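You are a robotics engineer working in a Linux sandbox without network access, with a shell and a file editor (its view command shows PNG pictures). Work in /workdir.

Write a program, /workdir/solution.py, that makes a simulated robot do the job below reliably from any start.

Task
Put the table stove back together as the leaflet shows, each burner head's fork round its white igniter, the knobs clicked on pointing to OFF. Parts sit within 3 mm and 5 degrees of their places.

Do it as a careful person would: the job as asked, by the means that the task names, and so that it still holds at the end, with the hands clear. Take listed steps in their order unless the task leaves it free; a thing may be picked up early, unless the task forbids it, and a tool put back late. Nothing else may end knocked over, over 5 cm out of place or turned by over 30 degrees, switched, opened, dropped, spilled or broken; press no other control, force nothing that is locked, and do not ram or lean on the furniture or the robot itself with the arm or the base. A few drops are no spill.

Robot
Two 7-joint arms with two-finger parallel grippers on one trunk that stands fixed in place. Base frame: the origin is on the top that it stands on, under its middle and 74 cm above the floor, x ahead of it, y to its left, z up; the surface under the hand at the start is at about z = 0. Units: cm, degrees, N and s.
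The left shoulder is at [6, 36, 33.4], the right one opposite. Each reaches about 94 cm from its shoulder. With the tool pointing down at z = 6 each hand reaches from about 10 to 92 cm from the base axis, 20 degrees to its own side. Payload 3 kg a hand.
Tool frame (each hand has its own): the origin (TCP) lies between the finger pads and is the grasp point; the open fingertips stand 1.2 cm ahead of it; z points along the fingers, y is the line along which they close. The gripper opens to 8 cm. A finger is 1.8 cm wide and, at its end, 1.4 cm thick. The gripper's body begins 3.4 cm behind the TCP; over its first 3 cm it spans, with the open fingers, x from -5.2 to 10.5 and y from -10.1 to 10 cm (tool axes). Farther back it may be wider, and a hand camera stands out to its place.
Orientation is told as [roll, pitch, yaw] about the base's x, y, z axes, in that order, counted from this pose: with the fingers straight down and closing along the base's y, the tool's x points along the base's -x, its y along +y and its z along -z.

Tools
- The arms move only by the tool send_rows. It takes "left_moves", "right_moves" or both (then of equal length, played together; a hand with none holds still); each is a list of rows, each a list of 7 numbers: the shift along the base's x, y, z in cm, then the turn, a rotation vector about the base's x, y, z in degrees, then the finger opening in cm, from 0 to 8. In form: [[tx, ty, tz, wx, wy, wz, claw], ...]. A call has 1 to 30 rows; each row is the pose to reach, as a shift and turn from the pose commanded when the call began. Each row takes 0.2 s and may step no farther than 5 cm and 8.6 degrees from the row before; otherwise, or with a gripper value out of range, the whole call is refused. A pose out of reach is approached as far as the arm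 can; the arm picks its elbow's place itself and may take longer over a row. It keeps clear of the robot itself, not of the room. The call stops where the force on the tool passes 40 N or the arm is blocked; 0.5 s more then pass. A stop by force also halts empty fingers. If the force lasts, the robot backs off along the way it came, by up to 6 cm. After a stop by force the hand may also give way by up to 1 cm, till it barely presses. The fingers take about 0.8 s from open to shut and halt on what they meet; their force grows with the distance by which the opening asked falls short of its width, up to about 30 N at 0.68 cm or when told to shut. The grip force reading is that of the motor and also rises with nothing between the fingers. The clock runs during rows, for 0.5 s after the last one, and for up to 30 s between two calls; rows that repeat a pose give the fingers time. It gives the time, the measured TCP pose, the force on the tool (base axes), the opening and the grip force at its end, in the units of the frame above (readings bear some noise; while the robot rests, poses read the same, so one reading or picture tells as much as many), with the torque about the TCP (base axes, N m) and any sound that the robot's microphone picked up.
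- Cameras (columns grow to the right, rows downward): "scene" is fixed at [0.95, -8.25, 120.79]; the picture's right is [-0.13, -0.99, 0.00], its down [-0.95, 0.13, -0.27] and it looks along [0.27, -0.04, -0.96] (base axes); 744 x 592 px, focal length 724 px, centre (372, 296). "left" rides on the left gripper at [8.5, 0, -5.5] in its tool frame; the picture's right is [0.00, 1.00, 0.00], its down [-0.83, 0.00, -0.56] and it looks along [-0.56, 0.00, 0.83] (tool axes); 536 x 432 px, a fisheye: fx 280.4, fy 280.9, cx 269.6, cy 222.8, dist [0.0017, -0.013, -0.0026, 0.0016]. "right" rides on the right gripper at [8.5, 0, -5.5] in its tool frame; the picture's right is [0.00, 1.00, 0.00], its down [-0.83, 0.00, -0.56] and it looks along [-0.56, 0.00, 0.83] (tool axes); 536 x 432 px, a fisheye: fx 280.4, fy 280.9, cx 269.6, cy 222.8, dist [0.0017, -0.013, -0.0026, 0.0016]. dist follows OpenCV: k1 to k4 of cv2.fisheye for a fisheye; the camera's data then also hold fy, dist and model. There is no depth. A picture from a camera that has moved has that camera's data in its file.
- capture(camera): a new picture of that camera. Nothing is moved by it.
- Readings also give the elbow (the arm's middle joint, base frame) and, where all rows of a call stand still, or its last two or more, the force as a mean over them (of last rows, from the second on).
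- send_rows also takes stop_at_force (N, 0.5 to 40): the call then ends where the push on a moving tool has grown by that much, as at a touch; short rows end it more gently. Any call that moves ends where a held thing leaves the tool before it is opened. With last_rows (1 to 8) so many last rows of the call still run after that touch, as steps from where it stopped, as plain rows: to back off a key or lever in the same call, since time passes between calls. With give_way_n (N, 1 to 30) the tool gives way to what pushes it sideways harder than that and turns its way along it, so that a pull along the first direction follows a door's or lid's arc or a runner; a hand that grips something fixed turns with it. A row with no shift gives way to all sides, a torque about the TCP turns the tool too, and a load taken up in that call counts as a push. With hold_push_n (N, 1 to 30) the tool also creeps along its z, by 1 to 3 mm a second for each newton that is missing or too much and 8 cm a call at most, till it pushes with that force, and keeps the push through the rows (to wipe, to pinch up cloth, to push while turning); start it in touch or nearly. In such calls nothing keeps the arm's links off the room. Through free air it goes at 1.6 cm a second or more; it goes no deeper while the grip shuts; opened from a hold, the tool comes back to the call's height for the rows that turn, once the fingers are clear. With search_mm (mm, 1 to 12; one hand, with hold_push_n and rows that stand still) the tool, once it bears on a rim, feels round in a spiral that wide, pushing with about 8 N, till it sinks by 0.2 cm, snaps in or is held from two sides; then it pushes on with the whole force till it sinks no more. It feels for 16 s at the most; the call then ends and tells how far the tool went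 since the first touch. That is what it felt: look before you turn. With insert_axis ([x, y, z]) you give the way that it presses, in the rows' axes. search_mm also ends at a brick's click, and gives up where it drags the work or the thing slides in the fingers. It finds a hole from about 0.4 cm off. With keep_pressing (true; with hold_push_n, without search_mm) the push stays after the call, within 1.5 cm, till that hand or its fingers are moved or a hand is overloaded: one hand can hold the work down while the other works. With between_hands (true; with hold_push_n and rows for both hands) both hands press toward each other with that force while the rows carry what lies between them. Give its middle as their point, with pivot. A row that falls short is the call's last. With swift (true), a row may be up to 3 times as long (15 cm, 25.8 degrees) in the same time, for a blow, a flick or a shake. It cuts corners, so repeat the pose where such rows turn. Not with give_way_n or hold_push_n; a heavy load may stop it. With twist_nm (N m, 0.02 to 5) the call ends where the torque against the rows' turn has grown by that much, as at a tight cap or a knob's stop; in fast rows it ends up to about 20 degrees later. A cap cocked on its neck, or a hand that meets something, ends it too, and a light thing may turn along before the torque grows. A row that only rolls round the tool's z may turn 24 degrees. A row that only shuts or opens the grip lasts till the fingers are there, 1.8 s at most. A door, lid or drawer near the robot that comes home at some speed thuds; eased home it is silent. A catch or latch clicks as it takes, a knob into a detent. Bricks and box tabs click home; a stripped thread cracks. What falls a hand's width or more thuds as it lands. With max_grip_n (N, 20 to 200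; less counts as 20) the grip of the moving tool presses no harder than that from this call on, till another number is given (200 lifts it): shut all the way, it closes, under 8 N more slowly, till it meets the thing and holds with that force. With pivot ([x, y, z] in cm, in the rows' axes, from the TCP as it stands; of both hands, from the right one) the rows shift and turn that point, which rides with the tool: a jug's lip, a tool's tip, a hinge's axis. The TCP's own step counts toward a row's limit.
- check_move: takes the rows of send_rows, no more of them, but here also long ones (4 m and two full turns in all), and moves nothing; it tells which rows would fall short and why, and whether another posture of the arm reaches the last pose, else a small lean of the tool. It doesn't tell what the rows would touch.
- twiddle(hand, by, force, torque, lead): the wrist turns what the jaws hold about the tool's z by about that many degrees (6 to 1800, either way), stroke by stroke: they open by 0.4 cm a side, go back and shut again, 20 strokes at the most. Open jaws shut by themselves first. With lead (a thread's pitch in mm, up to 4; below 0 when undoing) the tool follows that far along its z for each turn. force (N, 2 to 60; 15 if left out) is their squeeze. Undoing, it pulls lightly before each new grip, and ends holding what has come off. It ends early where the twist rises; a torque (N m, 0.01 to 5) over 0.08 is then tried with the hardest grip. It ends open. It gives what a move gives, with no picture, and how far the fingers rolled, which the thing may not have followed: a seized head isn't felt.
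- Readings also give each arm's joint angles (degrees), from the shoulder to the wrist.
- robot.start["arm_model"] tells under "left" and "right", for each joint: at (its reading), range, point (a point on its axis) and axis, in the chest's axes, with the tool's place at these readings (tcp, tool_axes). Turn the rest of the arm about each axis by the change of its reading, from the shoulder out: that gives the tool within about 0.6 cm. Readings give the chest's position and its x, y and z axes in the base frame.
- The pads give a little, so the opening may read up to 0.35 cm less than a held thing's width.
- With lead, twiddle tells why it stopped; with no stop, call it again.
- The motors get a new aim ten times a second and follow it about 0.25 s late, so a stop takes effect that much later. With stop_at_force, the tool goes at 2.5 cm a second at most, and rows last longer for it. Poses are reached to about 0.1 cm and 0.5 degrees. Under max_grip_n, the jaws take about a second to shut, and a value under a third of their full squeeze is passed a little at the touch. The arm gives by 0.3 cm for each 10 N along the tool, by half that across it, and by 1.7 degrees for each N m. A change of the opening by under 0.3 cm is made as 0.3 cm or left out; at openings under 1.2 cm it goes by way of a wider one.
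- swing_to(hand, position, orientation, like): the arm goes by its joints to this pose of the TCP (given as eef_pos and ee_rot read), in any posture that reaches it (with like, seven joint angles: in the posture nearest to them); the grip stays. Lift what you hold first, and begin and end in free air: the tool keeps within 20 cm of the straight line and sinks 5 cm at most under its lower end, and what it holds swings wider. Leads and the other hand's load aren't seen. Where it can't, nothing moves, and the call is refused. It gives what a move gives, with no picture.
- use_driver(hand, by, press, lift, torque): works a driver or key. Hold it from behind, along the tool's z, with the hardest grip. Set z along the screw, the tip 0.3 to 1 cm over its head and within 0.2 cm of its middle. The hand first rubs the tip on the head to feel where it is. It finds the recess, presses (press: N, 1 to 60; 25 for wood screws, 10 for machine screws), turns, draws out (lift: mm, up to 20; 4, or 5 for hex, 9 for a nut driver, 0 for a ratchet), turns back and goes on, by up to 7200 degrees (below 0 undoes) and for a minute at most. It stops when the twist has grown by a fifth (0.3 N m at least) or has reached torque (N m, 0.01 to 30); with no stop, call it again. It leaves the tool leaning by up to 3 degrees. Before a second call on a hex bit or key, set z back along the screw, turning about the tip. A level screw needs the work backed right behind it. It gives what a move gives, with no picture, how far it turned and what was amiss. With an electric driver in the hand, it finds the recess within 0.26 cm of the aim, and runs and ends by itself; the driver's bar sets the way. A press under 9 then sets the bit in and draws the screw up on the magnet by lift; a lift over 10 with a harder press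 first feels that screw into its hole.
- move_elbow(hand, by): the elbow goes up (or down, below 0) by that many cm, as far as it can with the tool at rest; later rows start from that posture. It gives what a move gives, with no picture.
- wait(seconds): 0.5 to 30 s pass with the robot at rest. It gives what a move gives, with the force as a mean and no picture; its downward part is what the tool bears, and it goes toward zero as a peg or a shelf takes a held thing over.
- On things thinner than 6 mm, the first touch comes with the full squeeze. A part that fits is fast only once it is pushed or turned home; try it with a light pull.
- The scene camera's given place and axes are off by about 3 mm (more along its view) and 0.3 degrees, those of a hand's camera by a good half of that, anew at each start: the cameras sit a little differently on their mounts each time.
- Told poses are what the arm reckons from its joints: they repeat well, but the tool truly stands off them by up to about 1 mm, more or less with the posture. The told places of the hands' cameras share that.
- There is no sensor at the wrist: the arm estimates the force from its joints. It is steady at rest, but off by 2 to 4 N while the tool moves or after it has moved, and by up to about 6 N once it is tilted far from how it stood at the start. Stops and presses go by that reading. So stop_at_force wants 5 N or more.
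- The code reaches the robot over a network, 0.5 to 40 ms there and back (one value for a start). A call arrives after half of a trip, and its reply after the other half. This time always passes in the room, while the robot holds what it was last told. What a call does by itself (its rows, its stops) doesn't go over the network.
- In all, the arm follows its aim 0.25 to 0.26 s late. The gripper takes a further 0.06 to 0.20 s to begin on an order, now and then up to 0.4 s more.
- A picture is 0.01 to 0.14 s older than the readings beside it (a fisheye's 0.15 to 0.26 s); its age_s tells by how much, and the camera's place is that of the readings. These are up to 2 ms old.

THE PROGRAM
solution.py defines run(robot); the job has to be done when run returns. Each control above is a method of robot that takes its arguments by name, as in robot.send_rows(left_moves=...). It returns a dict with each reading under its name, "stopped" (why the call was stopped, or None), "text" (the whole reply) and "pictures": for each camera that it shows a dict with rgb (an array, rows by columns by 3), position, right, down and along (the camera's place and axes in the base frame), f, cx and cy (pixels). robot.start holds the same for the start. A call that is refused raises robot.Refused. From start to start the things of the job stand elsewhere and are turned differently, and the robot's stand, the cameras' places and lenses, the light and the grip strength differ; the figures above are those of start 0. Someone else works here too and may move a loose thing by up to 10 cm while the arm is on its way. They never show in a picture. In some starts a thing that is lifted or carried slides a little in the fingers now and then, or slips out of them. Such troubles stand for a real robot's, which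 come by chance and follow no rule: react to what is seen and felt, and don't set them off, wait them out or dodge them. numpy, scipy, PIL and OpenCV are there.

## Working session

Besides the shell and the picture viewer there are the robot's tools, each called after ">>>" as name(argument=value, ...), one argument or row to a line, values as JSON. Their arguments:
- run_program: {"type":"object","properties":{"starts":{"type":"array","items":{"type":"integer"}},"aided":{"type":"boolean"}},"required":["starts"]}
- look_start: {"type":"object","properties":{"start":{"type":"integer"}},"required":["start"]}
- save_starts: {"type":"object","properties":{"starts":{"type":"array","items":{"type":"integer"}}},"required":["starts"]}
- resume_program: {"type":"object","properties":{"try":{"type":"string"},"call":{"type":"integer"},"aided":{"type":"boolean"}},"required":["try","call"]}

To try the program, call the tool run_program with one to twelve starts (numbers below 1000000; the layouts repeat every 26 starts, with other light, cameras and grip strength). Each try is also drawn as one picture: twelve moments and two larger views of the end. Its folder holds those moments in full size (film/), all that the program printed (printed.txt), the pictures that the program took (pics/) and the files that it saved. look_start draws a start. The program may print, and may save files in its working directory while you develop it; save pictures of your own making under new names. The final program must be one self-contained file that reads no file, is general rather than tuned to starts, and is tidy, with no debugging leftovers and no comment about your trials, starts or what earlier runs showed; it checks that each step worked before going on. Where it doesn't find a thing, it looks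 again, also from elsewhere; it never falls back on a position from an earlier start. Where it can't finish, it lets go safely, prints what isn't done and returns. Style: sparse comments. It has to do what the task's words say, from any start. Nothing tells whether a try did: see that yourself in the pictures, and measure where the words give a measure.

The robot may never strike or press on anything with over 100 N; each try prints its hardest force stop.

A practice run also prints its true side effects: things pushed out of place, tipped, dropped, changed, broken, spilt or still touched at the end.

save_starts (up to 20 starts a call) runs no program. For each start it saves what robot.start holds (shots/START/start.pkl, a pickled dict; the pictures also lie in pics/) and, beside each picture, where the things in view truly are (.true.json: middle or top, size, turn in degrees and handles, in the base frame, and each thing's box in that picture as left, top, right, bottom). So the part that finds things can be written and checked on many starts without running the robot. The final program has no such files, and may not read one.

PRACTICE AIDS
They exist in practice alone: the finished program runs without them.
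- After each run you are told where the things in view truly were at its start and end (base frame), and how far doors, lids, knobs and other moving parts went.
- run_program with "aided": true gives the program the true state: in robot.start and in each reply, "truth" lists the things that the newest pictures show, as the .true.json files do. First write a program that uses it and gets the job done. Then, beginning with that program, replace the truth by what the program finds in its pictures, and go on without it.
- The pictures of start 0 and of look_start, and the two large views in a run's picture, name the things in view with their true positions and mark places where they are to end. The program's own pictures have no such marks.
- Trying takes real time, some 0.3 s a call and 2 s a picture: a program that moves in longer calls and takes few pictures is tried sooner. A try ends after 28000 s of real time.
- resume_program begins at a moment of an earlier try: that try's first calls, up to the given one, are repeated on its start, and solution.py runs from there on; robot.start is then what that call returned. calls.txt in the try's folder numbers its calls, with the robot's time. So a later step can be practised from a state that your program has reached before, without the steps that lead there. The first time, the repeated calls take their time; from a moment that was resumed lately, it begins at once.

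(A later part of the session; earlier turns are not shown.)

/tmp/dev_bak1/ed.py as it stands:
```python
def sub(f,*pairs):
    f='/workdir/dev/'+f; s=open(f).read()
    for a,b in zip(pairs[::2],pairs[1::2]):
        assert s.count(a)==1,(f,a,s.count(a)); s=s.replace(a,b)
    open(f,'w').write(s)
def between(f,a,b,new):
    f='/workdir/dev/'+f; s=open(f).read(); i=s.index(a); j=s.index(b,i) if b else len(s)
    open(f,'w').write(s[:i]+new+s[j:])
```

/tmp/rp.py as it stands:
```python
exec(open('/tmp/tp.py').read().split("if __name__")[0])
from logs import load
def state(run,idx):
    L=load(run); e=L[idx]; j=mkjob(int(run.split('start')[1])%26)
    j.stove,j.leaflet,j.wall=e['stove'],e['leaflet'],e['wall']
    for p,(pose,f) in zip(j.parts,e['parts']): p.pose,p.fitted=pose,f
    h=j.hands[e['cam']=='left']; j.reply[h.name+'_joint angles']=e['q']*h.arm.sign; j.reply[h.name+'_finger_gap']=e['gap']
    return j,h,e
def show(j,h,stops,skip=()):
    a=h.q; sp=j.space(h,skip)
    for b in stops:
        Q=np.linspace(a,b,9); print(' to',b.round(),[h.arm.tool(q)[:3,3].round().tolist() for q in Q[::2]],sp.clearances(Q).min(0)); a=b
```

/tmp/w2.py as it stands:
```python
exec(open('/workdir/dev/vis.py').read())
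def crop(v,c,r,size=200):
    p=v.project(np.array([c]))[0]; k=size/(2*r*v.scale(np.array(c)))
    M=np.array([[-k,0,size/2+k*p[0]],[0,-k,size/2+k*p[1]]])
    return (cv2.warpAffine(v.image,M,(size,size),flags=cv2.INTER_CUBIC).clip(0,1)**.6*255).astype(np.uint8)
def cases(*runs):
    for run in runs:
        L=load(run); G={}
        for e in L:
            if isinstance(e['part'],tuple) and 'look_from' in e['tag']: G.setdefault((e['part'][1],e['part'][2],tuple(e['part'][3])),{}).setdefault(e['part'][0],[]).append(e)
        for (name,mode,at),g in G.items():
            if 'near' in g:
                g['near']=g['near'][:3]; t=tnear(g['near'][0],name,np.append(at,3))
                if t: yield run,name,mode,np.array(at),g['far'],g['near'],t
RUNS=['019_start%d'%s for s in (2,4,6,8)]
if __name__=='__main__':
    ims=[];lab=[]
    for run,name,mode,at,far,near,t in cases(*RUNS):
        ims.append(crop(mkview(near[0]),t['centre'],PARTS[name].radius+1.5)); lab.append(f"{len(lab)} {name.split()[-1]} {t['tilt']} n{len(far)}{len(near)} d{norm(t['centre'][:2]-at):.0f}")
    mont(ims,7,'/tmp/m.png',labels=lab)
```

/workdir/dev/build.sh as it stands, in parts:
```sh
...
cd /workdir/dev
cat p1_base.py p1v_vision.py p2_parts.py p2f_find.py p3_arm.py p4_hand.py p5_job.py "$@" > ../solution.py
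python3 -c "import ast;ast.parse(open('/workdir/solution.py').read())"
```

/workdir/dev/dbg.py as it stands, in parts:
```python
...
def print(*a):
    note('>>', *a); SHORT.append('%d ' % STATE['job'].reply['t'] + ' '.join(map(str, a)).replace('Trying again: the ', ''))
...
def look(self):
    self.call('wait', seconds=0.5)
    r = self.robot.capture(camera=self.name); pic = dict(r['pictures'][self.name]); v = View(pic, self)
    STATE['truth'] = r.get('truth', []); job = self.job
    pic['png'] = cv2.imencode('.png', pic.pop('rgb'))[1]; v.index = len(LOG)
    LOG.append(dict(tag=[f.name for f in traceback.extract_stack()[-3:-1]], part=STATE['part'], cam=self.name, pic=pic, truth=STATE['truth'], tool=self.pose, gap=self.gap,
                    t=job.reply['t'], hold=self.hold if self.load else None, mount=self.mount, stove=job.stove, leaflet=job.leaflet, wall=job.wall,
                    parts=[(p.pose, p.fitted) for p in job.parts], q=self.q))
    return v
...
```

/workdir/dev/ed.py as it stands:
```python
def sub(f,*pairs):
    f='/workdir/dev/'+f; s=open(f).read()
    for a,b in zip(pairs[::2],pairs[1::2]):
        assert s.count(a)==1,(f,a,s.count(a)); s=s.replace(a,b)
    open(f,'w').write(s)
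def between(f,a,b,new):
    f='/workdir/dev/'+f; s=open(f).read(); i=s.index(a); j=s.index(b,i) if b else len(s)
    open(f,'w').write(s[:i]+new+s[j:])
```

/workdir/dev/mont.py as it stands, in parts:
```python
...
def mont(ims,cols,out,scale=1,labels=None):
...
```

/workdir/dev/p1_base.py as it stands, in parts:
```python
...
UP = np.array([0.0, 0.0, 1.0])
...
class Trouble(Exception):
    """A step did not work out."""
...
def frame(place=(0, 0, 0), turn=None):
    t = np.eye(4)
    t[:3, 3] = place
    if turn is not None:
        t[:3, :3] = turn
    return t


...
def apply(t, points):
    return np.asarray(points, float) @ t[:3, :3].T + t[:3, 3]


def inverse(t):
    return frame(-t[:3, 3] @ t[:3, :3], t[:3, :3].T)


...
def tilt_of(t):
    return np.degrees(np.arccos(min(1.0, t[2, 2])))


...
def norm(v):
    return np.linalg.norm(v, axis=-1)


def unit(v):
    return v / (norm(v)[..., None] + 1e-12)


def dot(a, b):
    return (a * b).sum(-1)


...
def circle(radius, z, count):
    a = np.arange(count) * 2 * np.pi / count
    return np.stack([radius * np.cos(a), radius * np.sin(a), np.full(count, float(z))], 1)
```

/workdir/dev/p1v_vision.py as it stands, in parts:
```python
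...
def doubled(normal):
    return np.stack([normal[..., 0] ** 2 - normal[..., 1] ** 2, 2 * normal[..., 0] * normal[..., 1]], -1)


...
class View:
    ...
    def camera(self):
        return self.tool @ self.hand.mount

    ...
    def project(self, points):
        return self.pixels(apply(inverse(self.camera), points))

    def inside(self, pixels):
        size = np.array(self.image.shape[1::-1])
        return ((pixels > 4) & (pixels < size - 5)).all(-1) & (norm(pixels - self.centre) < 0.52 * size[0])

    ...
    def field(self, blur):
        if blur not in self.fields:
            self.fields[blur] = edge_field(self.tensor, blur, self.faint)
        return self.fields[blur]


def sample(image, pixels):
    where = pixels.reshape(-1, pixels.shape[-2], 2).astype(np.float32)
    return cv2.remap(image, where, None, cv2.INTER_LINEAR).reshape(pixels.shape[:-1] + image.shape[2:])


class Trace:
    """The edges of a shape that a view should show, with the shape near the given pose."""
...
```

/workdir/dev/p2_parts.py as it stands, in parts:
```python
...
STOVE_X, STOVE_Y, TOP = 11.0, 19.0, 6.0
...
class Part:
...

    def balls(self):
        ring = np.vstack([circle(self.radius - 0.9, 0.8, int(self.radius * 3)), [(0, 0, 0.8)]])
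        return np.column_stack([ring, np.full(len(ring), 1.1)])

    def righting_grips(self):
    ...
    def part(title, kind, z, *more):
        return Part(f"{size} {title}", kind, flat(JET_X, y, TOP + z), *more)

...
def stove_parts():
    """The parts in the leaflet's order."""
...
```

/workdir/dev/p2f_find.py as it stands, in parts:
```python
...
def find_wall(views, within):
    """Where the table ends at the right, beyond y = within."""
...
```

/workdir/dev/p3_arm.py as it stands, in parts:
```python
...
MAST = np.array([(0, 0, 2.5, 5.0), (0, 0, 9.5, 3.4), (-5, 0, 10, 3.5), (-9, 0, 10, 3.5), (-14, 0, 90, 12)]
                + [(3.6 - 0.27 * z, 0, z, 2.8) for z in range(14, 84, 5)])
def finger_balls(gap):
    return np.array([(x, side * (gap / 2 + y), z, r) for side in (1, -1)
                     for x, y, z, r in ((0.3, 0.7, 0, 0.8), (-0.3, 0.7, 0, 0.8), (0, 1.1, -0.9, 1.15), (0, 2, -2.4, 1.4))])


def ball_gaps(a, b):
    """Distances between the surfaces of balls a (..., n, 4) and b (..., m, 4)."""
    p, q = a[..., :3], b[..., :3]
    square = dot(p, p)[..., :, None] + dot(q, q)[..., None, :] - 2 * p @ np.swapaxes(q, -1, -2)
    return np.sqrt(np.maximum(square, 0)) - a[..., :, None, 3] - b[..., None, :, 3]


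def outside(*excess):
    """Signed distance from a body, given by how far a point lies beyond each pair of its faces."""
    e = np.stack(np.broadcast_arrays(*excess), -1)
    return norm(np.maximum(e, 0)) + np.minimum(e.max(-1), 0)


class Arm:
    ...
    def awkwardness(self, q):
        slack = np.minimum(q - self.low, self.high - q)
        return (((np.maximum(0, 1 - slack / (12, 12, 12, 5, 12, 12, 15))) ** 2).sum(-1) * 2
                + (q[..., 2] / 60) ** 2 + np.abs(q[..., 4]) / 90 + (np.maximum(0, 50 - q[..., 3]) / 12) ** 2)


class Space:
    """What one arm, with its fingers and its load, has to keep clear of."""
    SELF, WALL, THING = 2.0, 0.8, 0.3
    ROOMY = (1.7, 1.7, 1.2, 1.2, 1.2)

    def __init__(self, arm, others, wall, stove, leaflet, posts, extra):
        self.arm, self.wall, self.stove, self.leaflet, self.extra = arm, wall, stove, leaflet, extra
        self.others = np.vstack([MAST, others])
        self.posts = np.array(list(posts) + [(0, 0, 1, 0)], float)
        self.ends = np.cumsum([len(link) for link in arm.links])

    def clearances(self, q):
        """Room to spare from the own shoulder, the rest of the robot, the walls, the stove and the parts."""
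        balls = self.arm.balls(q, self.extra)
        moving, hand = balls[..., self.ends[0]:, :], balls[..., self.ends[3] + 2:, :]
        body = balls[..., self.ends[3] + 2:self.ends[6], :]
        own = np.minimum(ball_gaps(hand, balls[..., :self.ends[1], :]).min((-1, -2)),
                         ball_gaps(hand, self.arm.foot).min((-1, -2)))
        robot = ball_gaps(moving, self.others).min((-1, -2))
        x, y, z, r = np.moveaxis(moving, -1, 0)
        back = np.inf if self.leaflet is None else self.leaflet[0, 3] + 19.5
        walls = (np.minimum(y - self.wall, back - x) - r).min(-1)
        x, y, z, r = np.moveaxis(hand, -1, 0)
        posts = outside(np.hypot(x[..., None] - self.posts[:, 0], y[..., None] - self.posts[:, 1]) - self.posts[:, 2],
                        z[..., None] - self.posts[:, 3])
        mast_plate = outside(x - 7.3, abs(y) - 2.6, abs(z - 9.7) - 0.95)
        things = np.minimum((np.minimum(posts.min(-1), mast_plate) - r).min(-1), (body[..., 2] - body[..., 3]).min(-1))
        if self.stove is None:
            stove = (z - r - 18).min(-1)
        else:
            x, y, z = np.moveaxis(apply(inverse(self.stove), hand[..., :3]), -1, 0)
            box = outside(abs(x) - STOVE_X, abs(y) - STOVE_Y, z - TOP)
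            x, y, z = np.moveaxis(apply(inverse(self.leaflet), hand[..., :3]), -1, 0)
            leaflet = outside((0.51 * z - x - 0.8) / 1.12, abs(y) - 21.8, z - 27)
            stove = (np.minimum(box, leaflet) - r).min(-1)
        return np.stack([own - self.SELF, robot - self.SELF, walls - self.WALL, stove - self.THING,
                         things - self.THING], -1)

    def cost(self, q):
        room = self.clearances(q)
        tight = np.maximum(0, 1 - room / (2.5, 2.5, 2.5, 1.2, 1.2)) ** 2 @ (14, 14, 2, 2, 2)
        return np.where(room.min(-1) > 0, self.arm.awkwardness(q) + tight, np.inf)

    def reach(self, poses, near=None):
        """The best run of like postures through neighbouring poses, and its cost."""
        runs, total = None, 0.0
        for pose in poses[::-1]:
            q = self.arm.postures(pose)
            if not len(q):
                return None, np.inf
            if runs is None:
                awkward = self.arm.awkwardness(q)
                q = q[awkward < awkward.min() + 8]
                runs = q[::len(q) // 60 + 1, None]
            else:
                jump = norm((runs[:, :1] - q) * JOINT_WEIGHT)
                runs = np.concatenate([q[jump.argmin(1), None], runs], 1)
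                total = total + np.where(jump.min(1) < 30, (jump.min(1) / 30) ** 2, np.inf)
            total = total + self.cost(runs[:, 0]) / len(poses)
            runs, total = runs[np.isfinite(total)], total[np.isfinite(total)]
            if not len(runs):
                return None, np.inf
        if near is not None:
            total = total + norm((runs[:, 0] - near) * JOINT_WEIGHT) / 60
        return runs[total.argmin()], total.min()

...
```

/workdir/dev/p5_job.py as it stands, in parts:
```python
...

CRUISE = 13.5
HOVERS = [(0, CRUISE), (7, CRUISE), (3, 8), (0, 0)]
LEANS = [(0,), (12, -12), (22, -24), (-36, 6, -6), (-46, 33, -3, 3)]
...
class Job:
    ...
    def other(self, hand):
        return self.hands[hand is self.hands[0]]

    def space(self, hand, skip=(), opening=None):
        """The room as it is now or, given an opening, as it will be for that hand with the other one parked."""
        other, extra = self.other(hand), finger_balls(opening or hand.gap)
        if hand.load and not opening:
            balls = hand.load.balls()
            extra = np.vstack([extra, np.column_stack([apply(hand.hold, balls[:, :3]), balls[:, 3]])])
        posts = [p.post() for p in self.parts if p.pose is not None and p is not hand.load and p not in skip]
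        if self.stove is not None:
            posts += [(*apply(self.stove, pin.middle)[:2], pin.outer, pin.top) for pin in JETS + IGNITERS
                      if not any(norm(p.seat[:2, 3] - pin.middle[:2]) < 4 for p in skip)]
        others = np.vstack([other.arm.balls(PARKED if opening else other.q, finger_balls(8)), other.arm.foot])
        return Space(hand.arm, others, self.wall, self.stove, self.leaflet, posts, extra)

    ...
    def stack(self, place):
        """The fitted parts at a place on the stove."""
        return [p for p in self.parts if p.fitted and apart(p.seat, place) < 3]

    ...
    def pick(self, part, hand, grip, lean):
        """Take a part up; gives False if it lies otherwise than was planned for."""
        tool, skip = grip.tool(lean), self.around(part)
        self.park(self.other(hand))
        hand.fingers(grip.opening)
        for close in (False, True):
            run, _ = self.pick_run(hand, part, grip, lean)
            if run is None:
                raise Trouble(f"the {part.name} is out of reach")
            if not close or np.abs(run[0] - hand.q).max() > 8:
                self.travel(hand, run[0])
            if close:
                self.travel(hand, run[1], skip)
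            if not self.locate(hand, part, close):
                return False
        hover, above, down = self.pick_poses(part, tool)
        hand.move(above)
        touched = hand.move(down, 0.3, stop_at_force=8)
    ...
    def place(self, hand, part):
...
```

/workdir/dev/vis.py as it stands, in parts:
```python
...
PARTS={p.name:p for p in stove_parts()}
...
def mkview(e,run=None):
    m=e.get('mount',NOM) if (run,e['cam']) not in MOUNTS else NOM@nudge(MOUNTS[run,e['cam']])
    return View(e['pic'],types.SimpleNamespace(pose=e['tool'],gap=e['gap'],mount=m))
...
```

```bash
cd /workdir/dev && cp -r /workdir/dev /tmp/dev_bak2 && cat > /tmp/e1.py <<'EOF'
import sys; sys.path.insert(0,'/workdir/dev')
from ed import *
sub('p3_arm.py',
'''    ROOMY = (1.7, 1.7, 1.2, 1.2, 1.2)
''','''    ROOMY = (1.7, 1.7, 1.2, 1.2, 1.2, 1.2)
''',
'''        """Room to spare from the own shoulder, the rest of the robot, the walls, the stove and the parts."""
        balls = self.arm.balls(q, self.extra)
        moving, hand = balls[..., self.ends[0]:, :], balls[..., self.ends[3] + 2:, :]
        body = balls[..., self.ends[3] + 2:self.ends[6], :]
        own = np.minimum(ball_gaps(hand, balls[..., :self.ends[1], :]).min((-1, -2)),
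                         ball_gaps(hand, self.arm.foot).min((-1, -2)))
        robot = ball_gaps(moving, self.others).min((-1, -2))
        x, y, z, r = np.moveaxis(moving, -1, 0)
        back = np.inf if self.leaflet is None else self.leaflet[0, 3] + 19.5
        walls = (np.minimum(y - self.wall, back - x) - r).min(-1)
''','''        """Room to spare from the own shoulder, the rest of the robot, the walls, the stove and the parts,
        and that of the load from the robot."""
        balls, bare = self.arm.balls(q, self.extra), self.ends[6] + len(finger_balls(0))
        moving, hand = balls[..., self.ends[0]:, :], balls[..., self.ends[3] + 2:, :]
        body, load = balls[..., self.ends[3] + 2:self.ends[6], :], hand.shape[-2] - (balls.shape[-2] - bare)
        own = np.minimum(ball_gaps(hand, balls[..., :self.ends[1], :]).min(-1), ball_gaps(hand, self.arm.foot).min(-1))
        robot = ball_gaps(moving, self.others).min(-1)
        x, y, z, r = np.moveaxis(moving, -1, 0)
        back = np.inf if self.leaflet is None else self.leaflet[0, 3] + 19.5
        walls = (np.minimum(ROOM / 2 - abs(y - self.wall - ROOM / 2), back - x) - r).min(-1)
''')
EOF
sed -n 1,5p /tmp/tp.py; cat /tmp/tp.py | wc -l; grep -n "wall" p*.py /tmp/tp.py /tmp/rp.py | cut -c1-170
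```

```text
# planning feasibility over all layouts
import sys,pickle,time,types; sys.path.insert(0,'/workdir/dev')
for f in ('p1_base','p1v_vision','p2_parts','p2f_find','p3_arm','p4_hand','p5_job'): exec(compile(open(f'/workdir/dev/{f}.py').read(),f'/workdir/dev/{f}.py','exec'))
from layouts import LAY
np.set_printoptions(precision=1,suppress=True,linewidth=200)
29
p1v_vision.py:9:    """An upright tube. Without wall thickness it is just a bore."""
p2_shapes.py:2:    wall, floor, hole, hole2, h, bev, dr, ig = d
p2_shapes.py:4:    return [Ring(pan - wall, pan, 0, h, bev), Ring(hole, pan - wall, 0, floor), Ring(hole2, hole2, 0, floor, x=head + ig)]
p2f_find.py:28:def find_wall(views, within):
p3_arm.py:122:    def __init__(self, arm, others, wall, stove, leaflet, posts, extra):
p3_arm.py:123:        self.arm, self.wall, self.stove, self.leaflet, self.extra = arm, wall, stove, leaflet, extra
p3_arm.py:129:        """Room to spare from the own shoulder, the rest of the robot, the walls, the stove and the parts."""
p3_arm.py:138:        walls = (np.minimum(y - self.wall, back - x) - r).min(-1)
p3_arm.py:152:        return np.stack([own - self.SELF, robot - self.SELF, walls - self.WALL, stove - self.THING,
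p5_job.py:16:        self.stove, self.leaflet, self.wall = None, None, -52.0
p5_job.py:34:        return Space(hand.arm, others, self.wall, self.stove, self.leaflet, posts, extra)
p5_job.py:106:        self.wall = find_wall(views[1:3], min(places + [-48]))
p5_job.py:288:        room = np.minimum((norm(spots[:, None] - posts[:, :2]) - posts[:, 2]).min(1), spots[:, 1] - self.wall - 5)
/tmp/tp.py:17:    j.wall=min(j.leaflet[1,3]-58,min(p.pose[1,3]-p.radius-3 for p in j.parts if p.pose is not None))
/tmp/rp.py:5:    j.stove,j.leaflet,j.wall=e['stove'],e['leaflet'],e['wall']
```

```bash
cd /workdir/dev && cat > /tmp/e1.py <<'EOF'
import sys; sys.path.insert(0,'/workdir/dev')
from ed import *
between('p3_arm.py','class Space:','    def reach(self','''class Space:
    """What one arm, with its fingers and its load, has to keep clear of."""
    LEAST = (2.0, 2.0, 0.3, 0.8, 0.3, 0.3)
    ROOMY = (1.7, 1.7, 1.2, 1.2, 1.2, 1.2)

    def __init__(self, arm, others, walls, stove, leaflet, posts, fingers, load):
        self.arm, self.walls, self.stove, self.leaflet = arm, walls, stove, leaflet
        self.others, self.extra = np.vstack([MAST, others]), np.vstack([fingers, load])
        self.posts = np.array(list(posts) + [(0, 0, 1, 0)], float)
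        self.ends = np.cumsum([len(link) for link in arm.links] + [len(fingers)])

    def clearances(self, q):
        """Room to spare: of the hand from its own shoulder, of the arm and of the load from the rest of the robot,
        and from the walls, the stove and the parts."""
        balls = self.arm.balls(q, self.extra)
        moving, hand = balls[..., self.ends[0]:, :], balls[..., self.ends[3] + 2:, :]
        body, load = balls[..., self.ends[3] + 2:self.ends[6], :], self.ends[7] - self.ends[3] - 2
        own = np.minimum(ball_gaps(hand, balls[..., :self.ends[1], :]).min(-1), ball_gaps(hand, self.arm.foot).min(-1))
        robot = ball_gaps(moving, self.others).min(-1)
        carried = np.minimum(own, robot[..., -own.shape[-1]:])[..., load:].min(-1, initial=99)
        own, robot = own[..., :load].min(-1), robot[..., :self.ends[7] - self.ends[0]].min(-1)
        x, y, z, r = np.moveaxis(moving, -1, 0)
        back = np.inf if self.leaflet is None else self.leaflet[0, 3] + 19.5
        walls = (np.minimum(np.minimum(y - self.walls[0], self.walls[1] - y), back - x) - r).min(-1)
        x, y, z, r = np.moveaxis(hand, -1, 0)
        posts = outside(np.hypot(x[..., None] - self.posts[:, 0], y[..., None] - self.posts[:, 1]) - self.posts[:, 2],
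                        z[..., None] - self.posts[:, 3])
        mast_plate = outside(x - 7.3, abs(y) - 2.6, abs(z - 9.7) - 0.95)
        things = np.minimum((np.minimum(posts.min(-1), mast_plate) - r).min(-1), (body[..., 2] - body[..., 3]).min(-1))
        if self.stove is None:
            stove = (z - r - 18).min(-1)
        else:
            x, y, z = np.moveaxis(apply(inverse(self.stove), hand[..., :3]), -1, 0)
            box = outside(abs(x) - STOVE_X, abs(y) - STOVE_Y, z - TOP)
            x, y, z = np.moveaxis(apply(inverse(self.leaflet), hand[..., :3]), -1, 0)
            leaflet = outside((0.51 * z - x - 0.8) / 1.12, abs(y) - 21.8, z - 27)
            stove = (np.minimum(box, leaflet) - r).min(-1)
        return np.stack([own, robot, carried, walls, stove, things], -1) - self.LEAST

    def cost(self, q):
        room = self.clearances(q)
        tight = np.maximum(0, 1 - room / (2.5, 2.5, 1.2, 2.5, 1.2, 1.2)) ** 2 @ (14, 14, 2, 2, 2, 2)
        return np.where(room.min(-1) > 0, self.arm.awkwardness(q) + tight, np.inf)

''')
sub('p5_job.py',
'''self.stove, self.leaflet, self.wall = None, None, -52.0''','''self.stove, self.leaflet, self.walls = None, None, (-52, 66)''',
'''        other, extra = self.other(hand), finger_balls(opening or hand.gap)
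        if hand.load and not opening:
            balls = hand.load.balls()
            extra = np.vstack([extra, np.column_stack([apply(hand.hold, balls[:, :3]), balls[:, 3]])])
''','''        other, fingers = self.other(hand), finger_balls(opening or hand.gap)
        load = hand.load.balls(hand.hold) if hand.load and not opening else np.zeros((0, 4))
''',
'''others, self.wall, self.stove, self.leaflet, posts, extra)''','''others, self.walls, self.stove, self.leaflet, posts, fingers, load)''',
'''        self.wall = find_wall(views[1:3], min(places + [-48]))
''','''        wall = find_wall(views[1:3], min(places + [-48]))
        self.walls = wall, max(self.walls[1], wall + ROOM_WIDTH)
''',
'''spots[:, 1] - self.wall - 5''','''spots[:, 1] - self.walls[0] - 5''',
'''CRUISE = 13.5
''','''CRUISE, ROOM_WIDTH = 13.5, 143
''',
'''            if run is None:
                raise Trouble(f"the {part.name} is out of reach")
''','''            if run is None:
                return False
''')
sub('p2_parts.py','''    def balls(self):
        ring = np.vstack([circle(self.radius - 0.9, 0.8, int(self.radius * 3)), [(0, 0, 0.8)]])
        return np.column_stack([ring, np.full(len(ring), 1.1)])
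''','''    def balls(self, pose):
        ring = np.vstack([circle(self.radius - 0.9, 0.8, int(self.radius * 3)), [(0, 0, 0.8)]])
        return np.column_stack([apply(pose, ring), np.full(len(ring), 1.1)])
''')
sub('dbg.py','wall=job.wall,','walls=job.walls,')
EOF
python3 /tmp/e1.py; sed -i 's/j.wall=min(\(.*\))$/w=min(\1); j.walls=(w,max(66,w+143))/' /tmp/tp.py; sed -i "s/j.stove,j.leaflet,j.wall=e\['stove'\],e\['leaflet'\],e\['wall'\]/j.stove,j.leaflet,j.walls=e['stove'],e['leaflet'],e.get('walls') or (e['wall'],e['wall']+143)/" /tmp/rp.py; cat /tmp/tp.py; time python3 /tmp/tp.py 20 24 3
```

```text
# planning feasibility over all layouts
import sys,pickle,time,types; sys.path.insert(0,'/workdir/dev')
for f in ('p1_base','p1v_vision','p2_parts','p2f_find','p3_arm','p4_hand','p5_job'): exec(compile(open(f'/workdir/dev/{f}.py').read(),f'/workdir/dev/{f}.py','exec'))
from layouts import LAY
np.set_printoptions(precision=1,suppress=True,linewidth=200)
def truth_pose(t):
    p = flat(t['centre'][0], t['centre'][1], t['foot_top_z'][0], t['yaw'] + 90)
    return p @ flat(-0.65*('head' in t['name'])-0.75*('table stove' in t['name'])-9.65*('leaflet' in t['name']), 0)
def mkjob(n):
    r=types.SimpleNamespace(start=pickle.load(open(f'/workdir/shots/{n}/start.pkl','rb'))); j=Job(r); j.reply=dict(j.reply)
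    for h in j.hands: j.reply[h.name+'_joint angles']=PARKED*h.arm.sign
    T=list(LAY[n]); get=lambda nm:next((t for t in T if t['name']==nm),None)
    j.stove=truth_pose(get('table stove')); lf=get('leaflet'); j.leaflet=truth_pose(lf) if lf else j.stove@flat(16,0)
    for p in j.parts:
        t=get(p.name)
        if t: T.remove(t); p.pose=truth_pose(t)
    w=min(j.leaflet[1,3]-58,min(p.pose[1,3]-p.radius-3 for p in j.parts if p.pose is not None)); j.walls=(w,max(66,w+143))
    return j
if __name__=='__main__':
  for n in map(int,sys.argv[1:]):
    j=mkjob(n); out=[]; t0=time.time()
    for p in j.parts:
        if p.pose is not None:
            try:
                h,g,l=j.plan(p,[]); pc=j.pick_run(h,p,g,l)[1]; c=j.place_run(h,p,g,g.tool(l))[2]
                if l or pc>6 or c>6 or g.drawback>2.5: out.append(f'{p.name[0]}{p.kind}{p.pose[:2,3].round()} {h.name[0]} l{l} d{g.drawback:.0f} {pc:.0f}/{c:.0f}')
            except Trouble as e: out.append(f'{p.name} {p.pose[:2,3]} NO WAY')
        p.pose,p.fitted=j.stove@p.seat,True
    print(n,'%.0fs'%(time.time()-t0),'; '.join(out),flush=True)
20 125s lpan[22. 41.] r l-12 d0 4/1; lhead[30. 58.] l l0 d0 7/0; shead[ 25. -40.] l l-12 d0 5/1; lcrown[14. -7.] l l-12 d0 3/1; scrown[17. 24.] r l0 d8 12/1; cring[17.  3.] r l0 d0 7/0; gknob[ 6. 11.] r l-36 d0 3/2
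24 79s span[ 33. -50.] r l0 d0 7/1; lcrown[ 21. -63.] r l0 d0 7/0; scap[ 36. -63.] r l-12 d0 2/0; gknob[ 23. -36.] l l0 d32 9/1
3 71s shead[ 17. -44.] r l22 d2 25/2; lcrown[ 17. -26.] l l22 d0 6/0; scap[ 38. -58.] r l0 d0 7/0; gknob[ 25. -26.] l l0 d2 9/0
real	4m36.586s
user	4m2.545s
sys	0m34.024s
```

```bash
cd /workdir/dev && python3 /tmp/w2.py && cat > /tmp/w3.py <<'EOF'
exec(open('/tmp/w2.py').read().split("if __name__")[0])
C=list(cases(*RUNS)); ims=[]
for i in (0,7,15,22):
    run,name,mode,at,far,near,t=C[i]
    for e in far[:3]: ims.append((mkview(e).image[::-1,::-1].clip(0,1)**.7*255).astype(np.uint8))
mont(ims,3,'/tmp/m2.png')
for i,(run,name,mode,at,far,near,t) in enumerate(C): print(i,run,name,mode,at,t['centre'],t['tilt'],len(far),len(near))
EOF
python3 /tmp/w3.py
```

```text
0 019_start2 coffee pot ring stove [33.48 -9.8 ] [33.3, -9.8, 6.6] 0 3 3
1 019_start2 small flame crown stove [33.03 11.23] [33.0, 11.2, 6.6] 0 3 3
2 019_start2 small pan support edge [ 37.57 -17.45] [38.4, -34.0, 2.6] 180 3 3
3 019_start2 large pan support stove [ 38.8  -14.43] [38.8, -31.8, 5.1] 149 3 3
4 019_start2 large burner cap edge [37.59 23.01] [37.6, 29.5, 0.7] 180 3 3
5 019_start2 gas knob tumble [18  4] [24.4, -14.3, 1.3] 130 3 3
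6 019_start2 large flame crown tumble [18 14] [17.9, 14.8, 0.6] 0 3 3
7 019_start2 gas knob stove [40.62  3.65] [40.6, 3.6, 7.4] 0 3 3
8 019_start4 gas knob edge [32.49 -2.16] [32.5, -2.2, 7.4] 0 3 3
9 019_start4 gas knob flip [34.31 44.5 ] [36.2, 47.9, 1.3] 130 3 3
10 019_start4 small burner cap stove [45.61 -3.36] [45.6, -3.3, 6.7] 0 3 3
11 019_start4 small burner head stove [39.88 -7.01] [40.5, -6.8, 6.9] 0 3 3
12 019_start4 small pan support part [18.9   9.49] [18.8, 9.2, 2.6] 0 3 3
13 019_start4 large burner head stove [44.94 14.15] [44.6, 13.7, 6.9] 0 3 3
14 019_start4 large pan support part [20.99 12.16] [21.8, 12.0, 5.3] 23 3 3
15 019_start6 gas knob flip [ 41.53 -39.54] [39.1, -40.7, 1.8] 90 3 3
16 019_start6 large burner cap part [ 40.41 -27.67] [40.1, -27.4, 2.1] 0 3 3
17 019_start6 gas knob edge [29.64 17.05] [28.0, 18.6, 1.6] 108 3 3
18 019_start6 large pan support edge [31.26  6.47] [11.8, 8.2, 3.4] 171 3 3
19 019_start6 large flame crown edge [38.28 23.82] [38.4, 25.9, 0.6] 180 3 3
20 019_start6 small flame crown tumble [20 -6] [20.0, -6.0, 0.6] 0 3 3
21 019_start6 small pan support edge [34.04 23.43] [33.2, 25.0, 5.8] 36 3 3
22 019_start8 small flame crown stove [41.61 -3.3 ] [41.6, -3.3, 6.6] 0 3 3
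23 019_start8 small pan support part [19.32 -7.82] [17.9, -8.2, 4.0] 14 3 3
24 019_start8 small drip pan edge [36.27  9.63] [34.3, 13.6, 3.8] 38 3 3
25 019_start8 large burner cap flip [57.96 34.94] [57.7, 37.2, 0.7] 180 3 3
26 019_start8 large burner head part [12.83 -4.1 ] [3.7, -11.4, 0.9] 180 3 3
27 019_start8 small burner cap part [25.    8.15] [26.2, 0.2, 0.7] 180 3 3
28 019_start8 coffee pot ring stove [37.88  4.08] [37.9, 4.0, 6.6] 0 3 3
29 019_start8 large pan support stove [36.54 -9.62] [36.2, -10.0, 9.2] 5 3 3
```

View /tmp/m.png

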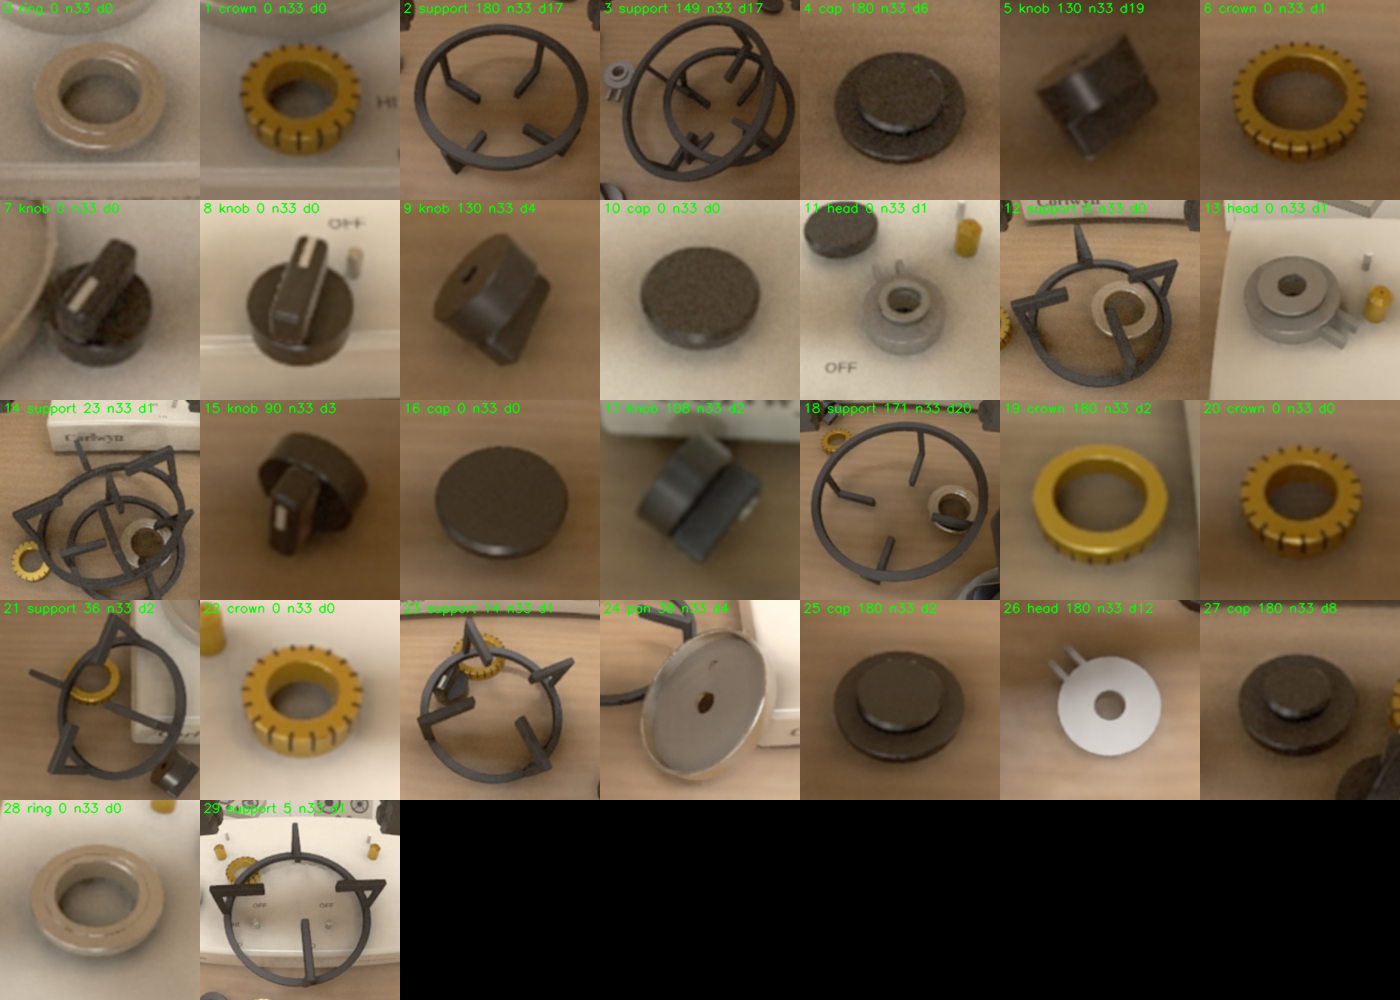

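View /tmp/m2.png

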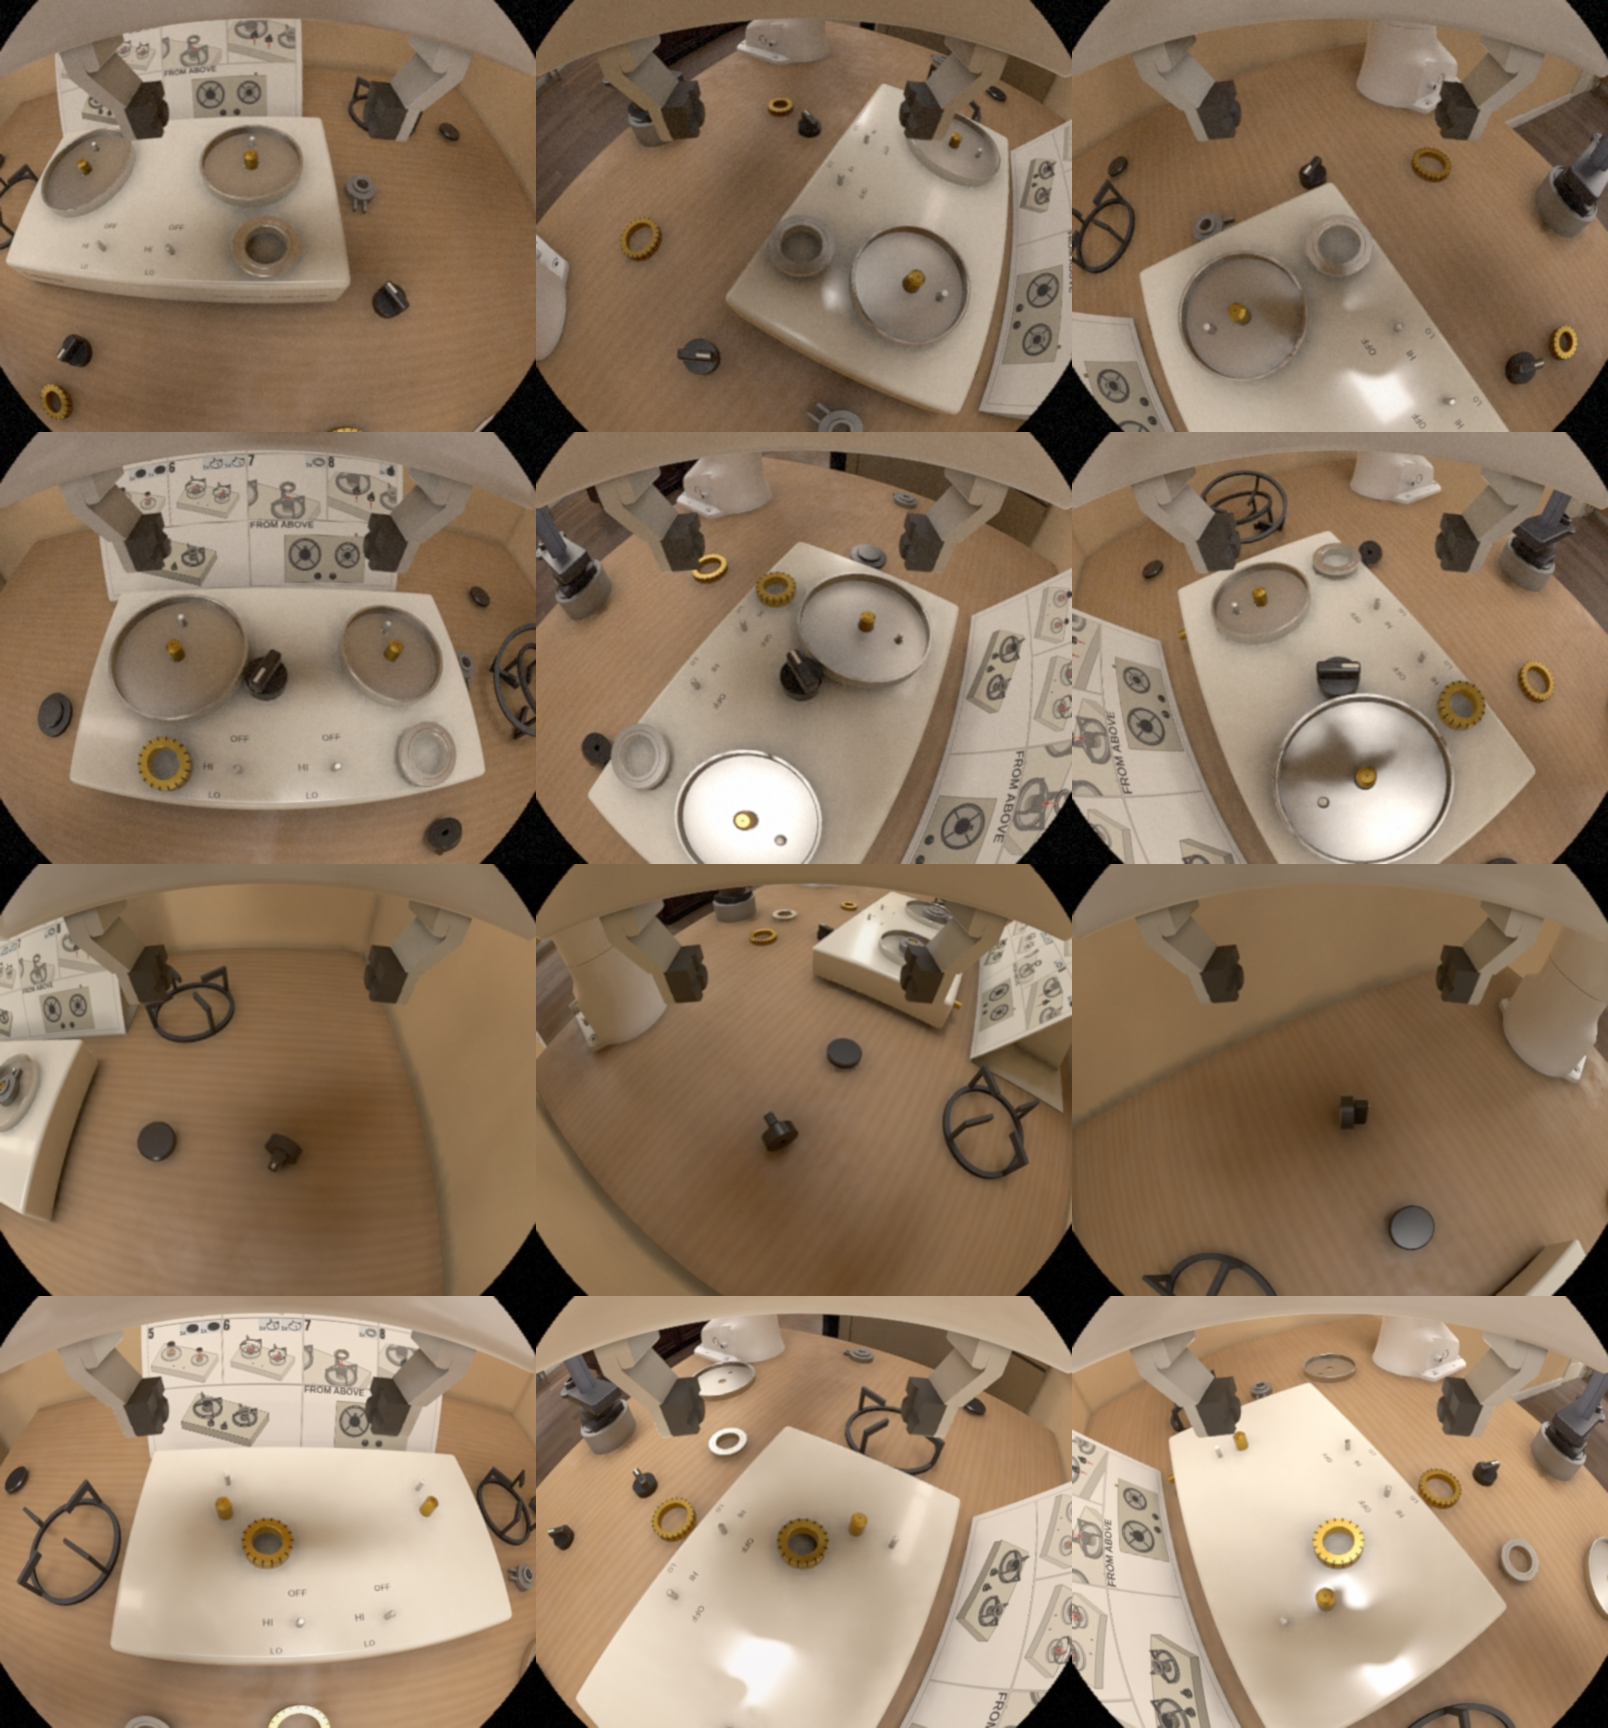

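```bash
cd /workdir/dev && cat > p2g_fallen.py <<'EOF'
def wipe(view, things):
    """Take the edges of known things (shape and pose) out of a view."""
    keep = np.ones(view.tensor.shape[:2], np.uint8)
    for shape, pose in things:
        for x, y in view.project(apply(pose, Trace(view, shape, pose).points)):
            cv2.circle(keep, (round(x), round(y)), 3, 0, -1)
    view.tensor, view.fields = view.tensor * keep[..., None], {}


def rim_scores(views, rim, middles, axes, blur):
    """How well the outline of a rim shows, for each of its middles and axes."""
    middles, axes, (c, s, _) = middles[:, None], axes[:, None], circle(1, 0, 20).T[..., None]
    one = unit(np.cross(axes, (0.8, 0.6, 0.01)))
    out, along = c * one + s * np.cross(axes, one), c * np.cross(axes, one) - s * one
    scores, counts = 0, 0
    for view in views:
        sight = view.camera[:3, 3] - middles
        side = np.sign(dot(out, sight) * dot(axes, sight))[..., None] * (rim.bottom - rim.top) / 2
        points = middles + rim.outer * out + side * axes
        pixels = view.project(points)
        ahead, seen = unit(view.project(points + 0.01 * along) - pixels), view.inside(pixels)
        scores = scores - (dot(sample(view.field(blur), pixels), doubled(ahead)) * seen).mean(-1)
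        counts = counts + seen.mean(-1)
    return scores / np.maximum(counts, min(2, len(views)))


def rim_poses(views, part, near, far, stove):
    """The likeliest poses of a part that lies, tilted any way, some far from a place."""
    chance, count, rim = np.random.default_rng(0), 200000, part.rim
    axes = unit(UP + chance.normal(size=(count, 3)) * chance.choice((0, 0.3, 5), (count, 1)))
    middles = np.pad(near + chance.normal(size=(count, 2)) * far * chance.uniform(0.3, 1.3, (count, 1)), ((0, 0), (0, 1)))
    on_stove = (abs(apply(inverse(stove), middles)[:, :2]) < (STOVE_X, STOVE_Y)).all(1)
    middles[:, 2] = (TOP * on_stove + rim.outer * norm(axes[:, :2]) + part.middle[2, 3] * abs(axes[:, 2])
                     + chance.uniform(0, 5, count) * chance.choice((0, 0, 0.3, 1), count))
    for blur, step in ((4, 0.5), (3, 0.3), (2.5, 0.2), (2, 0.12), (1.3, 0)):
        scores = np.concatenate([rim_scores(views, rim, middles[i:i + 4000], axes[i:i + 4000], blur)
                                 for i in range(0, len(axes), 4000)])
        order = np.argsort(-scores)
        cells = np.column_stack([middles / 1.5, 2 * axes * np.sign(axes[:, 2:])])[order].round()
        best = order[np.sort(np.unique(cells, axis=0, return_index=True)[1])[:300]]
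        steps = chance.normal(size=(2, 300, 60, 3)) * step * np.linspace(0, 1.5, 60)[:, None]
        middles, axes = (np.reshape(v[best, None] + d, (-1, 3)) for v, d in ((middles, steps[0]), (axes, steps[1] / rim.outer)))
        axes = unit(axes)
    poses = []
    for middle, axis in zip(middles[::60], axes[::60]):
        if len(poses) < 4 and all(norm(middle - pose[:3, 3]) > 2 for pose in poses):
            poses.append(frame(middle, Rotation.align_vectors(axis, UP)[0].as_matrix()))
    return poses
EOF
cat > /tmp/w4.py <<'EOF'
exec(open('/tmp/w2.py').read().split("if __name__")[0])
exec(compile(open('/workdir/dev/p2g_fallen.py').read(),'p2g','exec'))
ALL=stove_parts()
def known(e): return [(p.shape,pose) for p,(pose,f) in zip(ALL,e['parts']) if pose is not None]
if __name__=='__main__':
  sel=list(map(int,sys.argv[1:]))
  for i,(run,name,mode,at,far,near,t) in enumerate(cases(*RUNS)):
    if sel and i not in sel: continue
    part=PARTS[name]; V=[mkview(e) for e in far[:3]]; t0=time.time()
    for v in V: wipe(v,known(far[0]))
    P=rim_poses(V,part,at,9,far[0]['stove'])
    s=rim_scores(V,part.rim,np.array([p[:3,3] for p in P]),np.array([p[:3,2] for p in P]),1.3)
    print(i,name,t['tilt'],'%.0fs'%(time.time()-t0),' | '.join('%.2f d%.1f t%.0f'%(k,norm(p[:3,3]-t['centre']),tilt_of(p)) for k,p in zip(s,P)),flush=True)
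EOF
(python3 /tmp/w4.py $(seq 0 14) > /tmp/a.txt 2>&1 &) ; python3 /tmp/w4.py $(seq 15 29) > /tmp/b.txt 2>&1; sleep 8; cat /tmp/a.txt /tmp/b.txt
```

```text
0 coffee pot ring 0 9s 0.77 d27.7 t100 | 0.75 d38.8 t32 | 0.74 d16.3 t59 | 0.72 d20.7 t59
1 small flame crown 0 10s 0.91 d29.6 t71 | 0.75 d27.0 t14 | 0.74 d31.6 t78 | 0.73 d39.2 t31
2 small pan support 180 10s 0.80 d2.0 t7 | 0.77 d44.2 t27 | 0.60 d29.0 t68 | 0.59 d32.8 t119
3 large pan support 149 9s 0.71 d2.1 t29 | 0.62 d0.9 t16 | 0.59 d32.3 t62 | 0.54 d35.1 t59
4 large burner cap 180 9s 0.82 d0.3 t4 | 0.70 d20.8 t112 | 0.67 d20.4 t68 | 0.64 d24.3 t56
5 gas knob 130 8s 0.80 d0.5 t106 | 0.79 d22.4 t74 | 0.78 d47.1 t39 | 0.78 d14.6 t74
6 large flame crown 0 8s 0.78 d16.2 t107 | 0.78 d14.3 t74 | 0.78 d12.7 t74 | 0.77 d13.3 t72
7 gas knob 0 7s 0.86 d21.8 t73 | 0.85 d19.4 t70 | 0.69 d23.6 t44 | 0.68 d13.7 t79
8 gas knob 0 8s 0.77 d0.8 t17 | 0.75 d28.8 t137 | 0.75 d26.6 t143 | 0.72 d24.4 t35
9 gas knob 130 9s 0.81 d29.1 t45 | 0.81 d31.1 t38 | 0.81 d28.4 t140 | 0.80 d29.4 t38
10 small burner cap 0 10s 0.94 d0.1 t5 | 0.92 d15.6 t108 | 0.86 d28.7 t49 | 0.79 d18.3 t78
11 small burner head 0 9s 0.91 d20.3 t29 | 0.87 d21.2 t78 | 0.81 d12.8 t66 | 0.73 d0.8 t9
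12 small pan support 0 8s 0.69 d23.8 t40 | 0.68 d4.2 t5 | 0.67 d22.3 t41 | 0.66 d12.5 t75
13 large burner head 0 9s 0.91 d29.1 t1 | 0.82 d0.8 t1 | 0.78 d27.1 t4 | 0.78 d31.7 t3
14 large pan support 23 8s 0.61 d25.7 t141 | 0.61 d11.2 t102 | 0.60 d9.4 t77 | 0.58 d9.9 t102
15 gas knob 90 9s 0.83 d24.5 t45 | 0.81 d24.6 t44 | 0.80 d24.6 t42 | 0.79 d22.6 t44
16 large burner cap 0 8s 0.81 d0.2 t14 | 0.69 d29.2 t131 | 0.68 d21.8 t66 | 0.66 d27.4 t132
17 gas knob 108 10s 0.71 d32.6 t32 | 0.68 d25.3 t43 | 0.65 d30.1 t33 | 0.65 d26.5 t123
18 large pan support 171 9s 0.73 d15.3 t32 | 0.68 d2.1 t11 | 0.65 d3.9 t20 | 0.63 d13.6 t31
19 large flame crown 180 9s 0.88 d0.4 t23 | 0.70 d24.6 t48 | 0.70 d21.1 t66 | 0.69 d20.9 t65
20 small flame crown 0 8s 0.76 d24.0 t48 | 0.75 d12.4 t79 | 0.75 d13.6 t101 | 0.73 d12.1 t101
21 small pan support 36 8s 0.71 d34.5 t31 | 0.66 d21.7 t56 | 0.61 d22.9 t57 | 0.60 d2.4 t39
22 small flame crown 0 9s 0.87 d22.6 t59 | 0.80 d12.3 t108 | 0.76 d12.8 t111 | 0.74 d29.7 t127
23 small pan support 14 7s 0.73 d2.4 t16 | 0.71 d21.7 t40 | 0.69 d13.7 t73 | 0.69 d22.4 t40
24 small drip pan 38 10s 0.68 d0.6 t47 | 0.62 d22.6 t60 | 0.61 d21.8 t120 | 0.61 d38.5 t30
25 large burner cap 180 8s 0.92 d0.3 t5 | 0.79 d28.1 t45 | 0.72 d28.2 t48 | 0.69 d26.8 t49
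26 large burner head 180 10s 0.82 d1.1 t21 | 0.78 d16.6 t44 | 0.77 d17.2 t131 | 0.71 d33.0 t121
27 small burner cap 180 8s 0.90 d0.5 t2 | 0.89 d34.1 t36 | 0.87 d33.4 t27 | 0.84 d31.1 t145
28 coffee pot ring 0 8s 0.80 d15.0 t62 | 0.73 d17.6 t117 | 0.73 d15.7 t119 | 0.72 d19.9 t61
29 large pan support 5 9s 0.71 d3.1 t17 | 0.68 d17.2 t59 | 0.61 d26.0 t12 | 0.58 d15.7 t60
```

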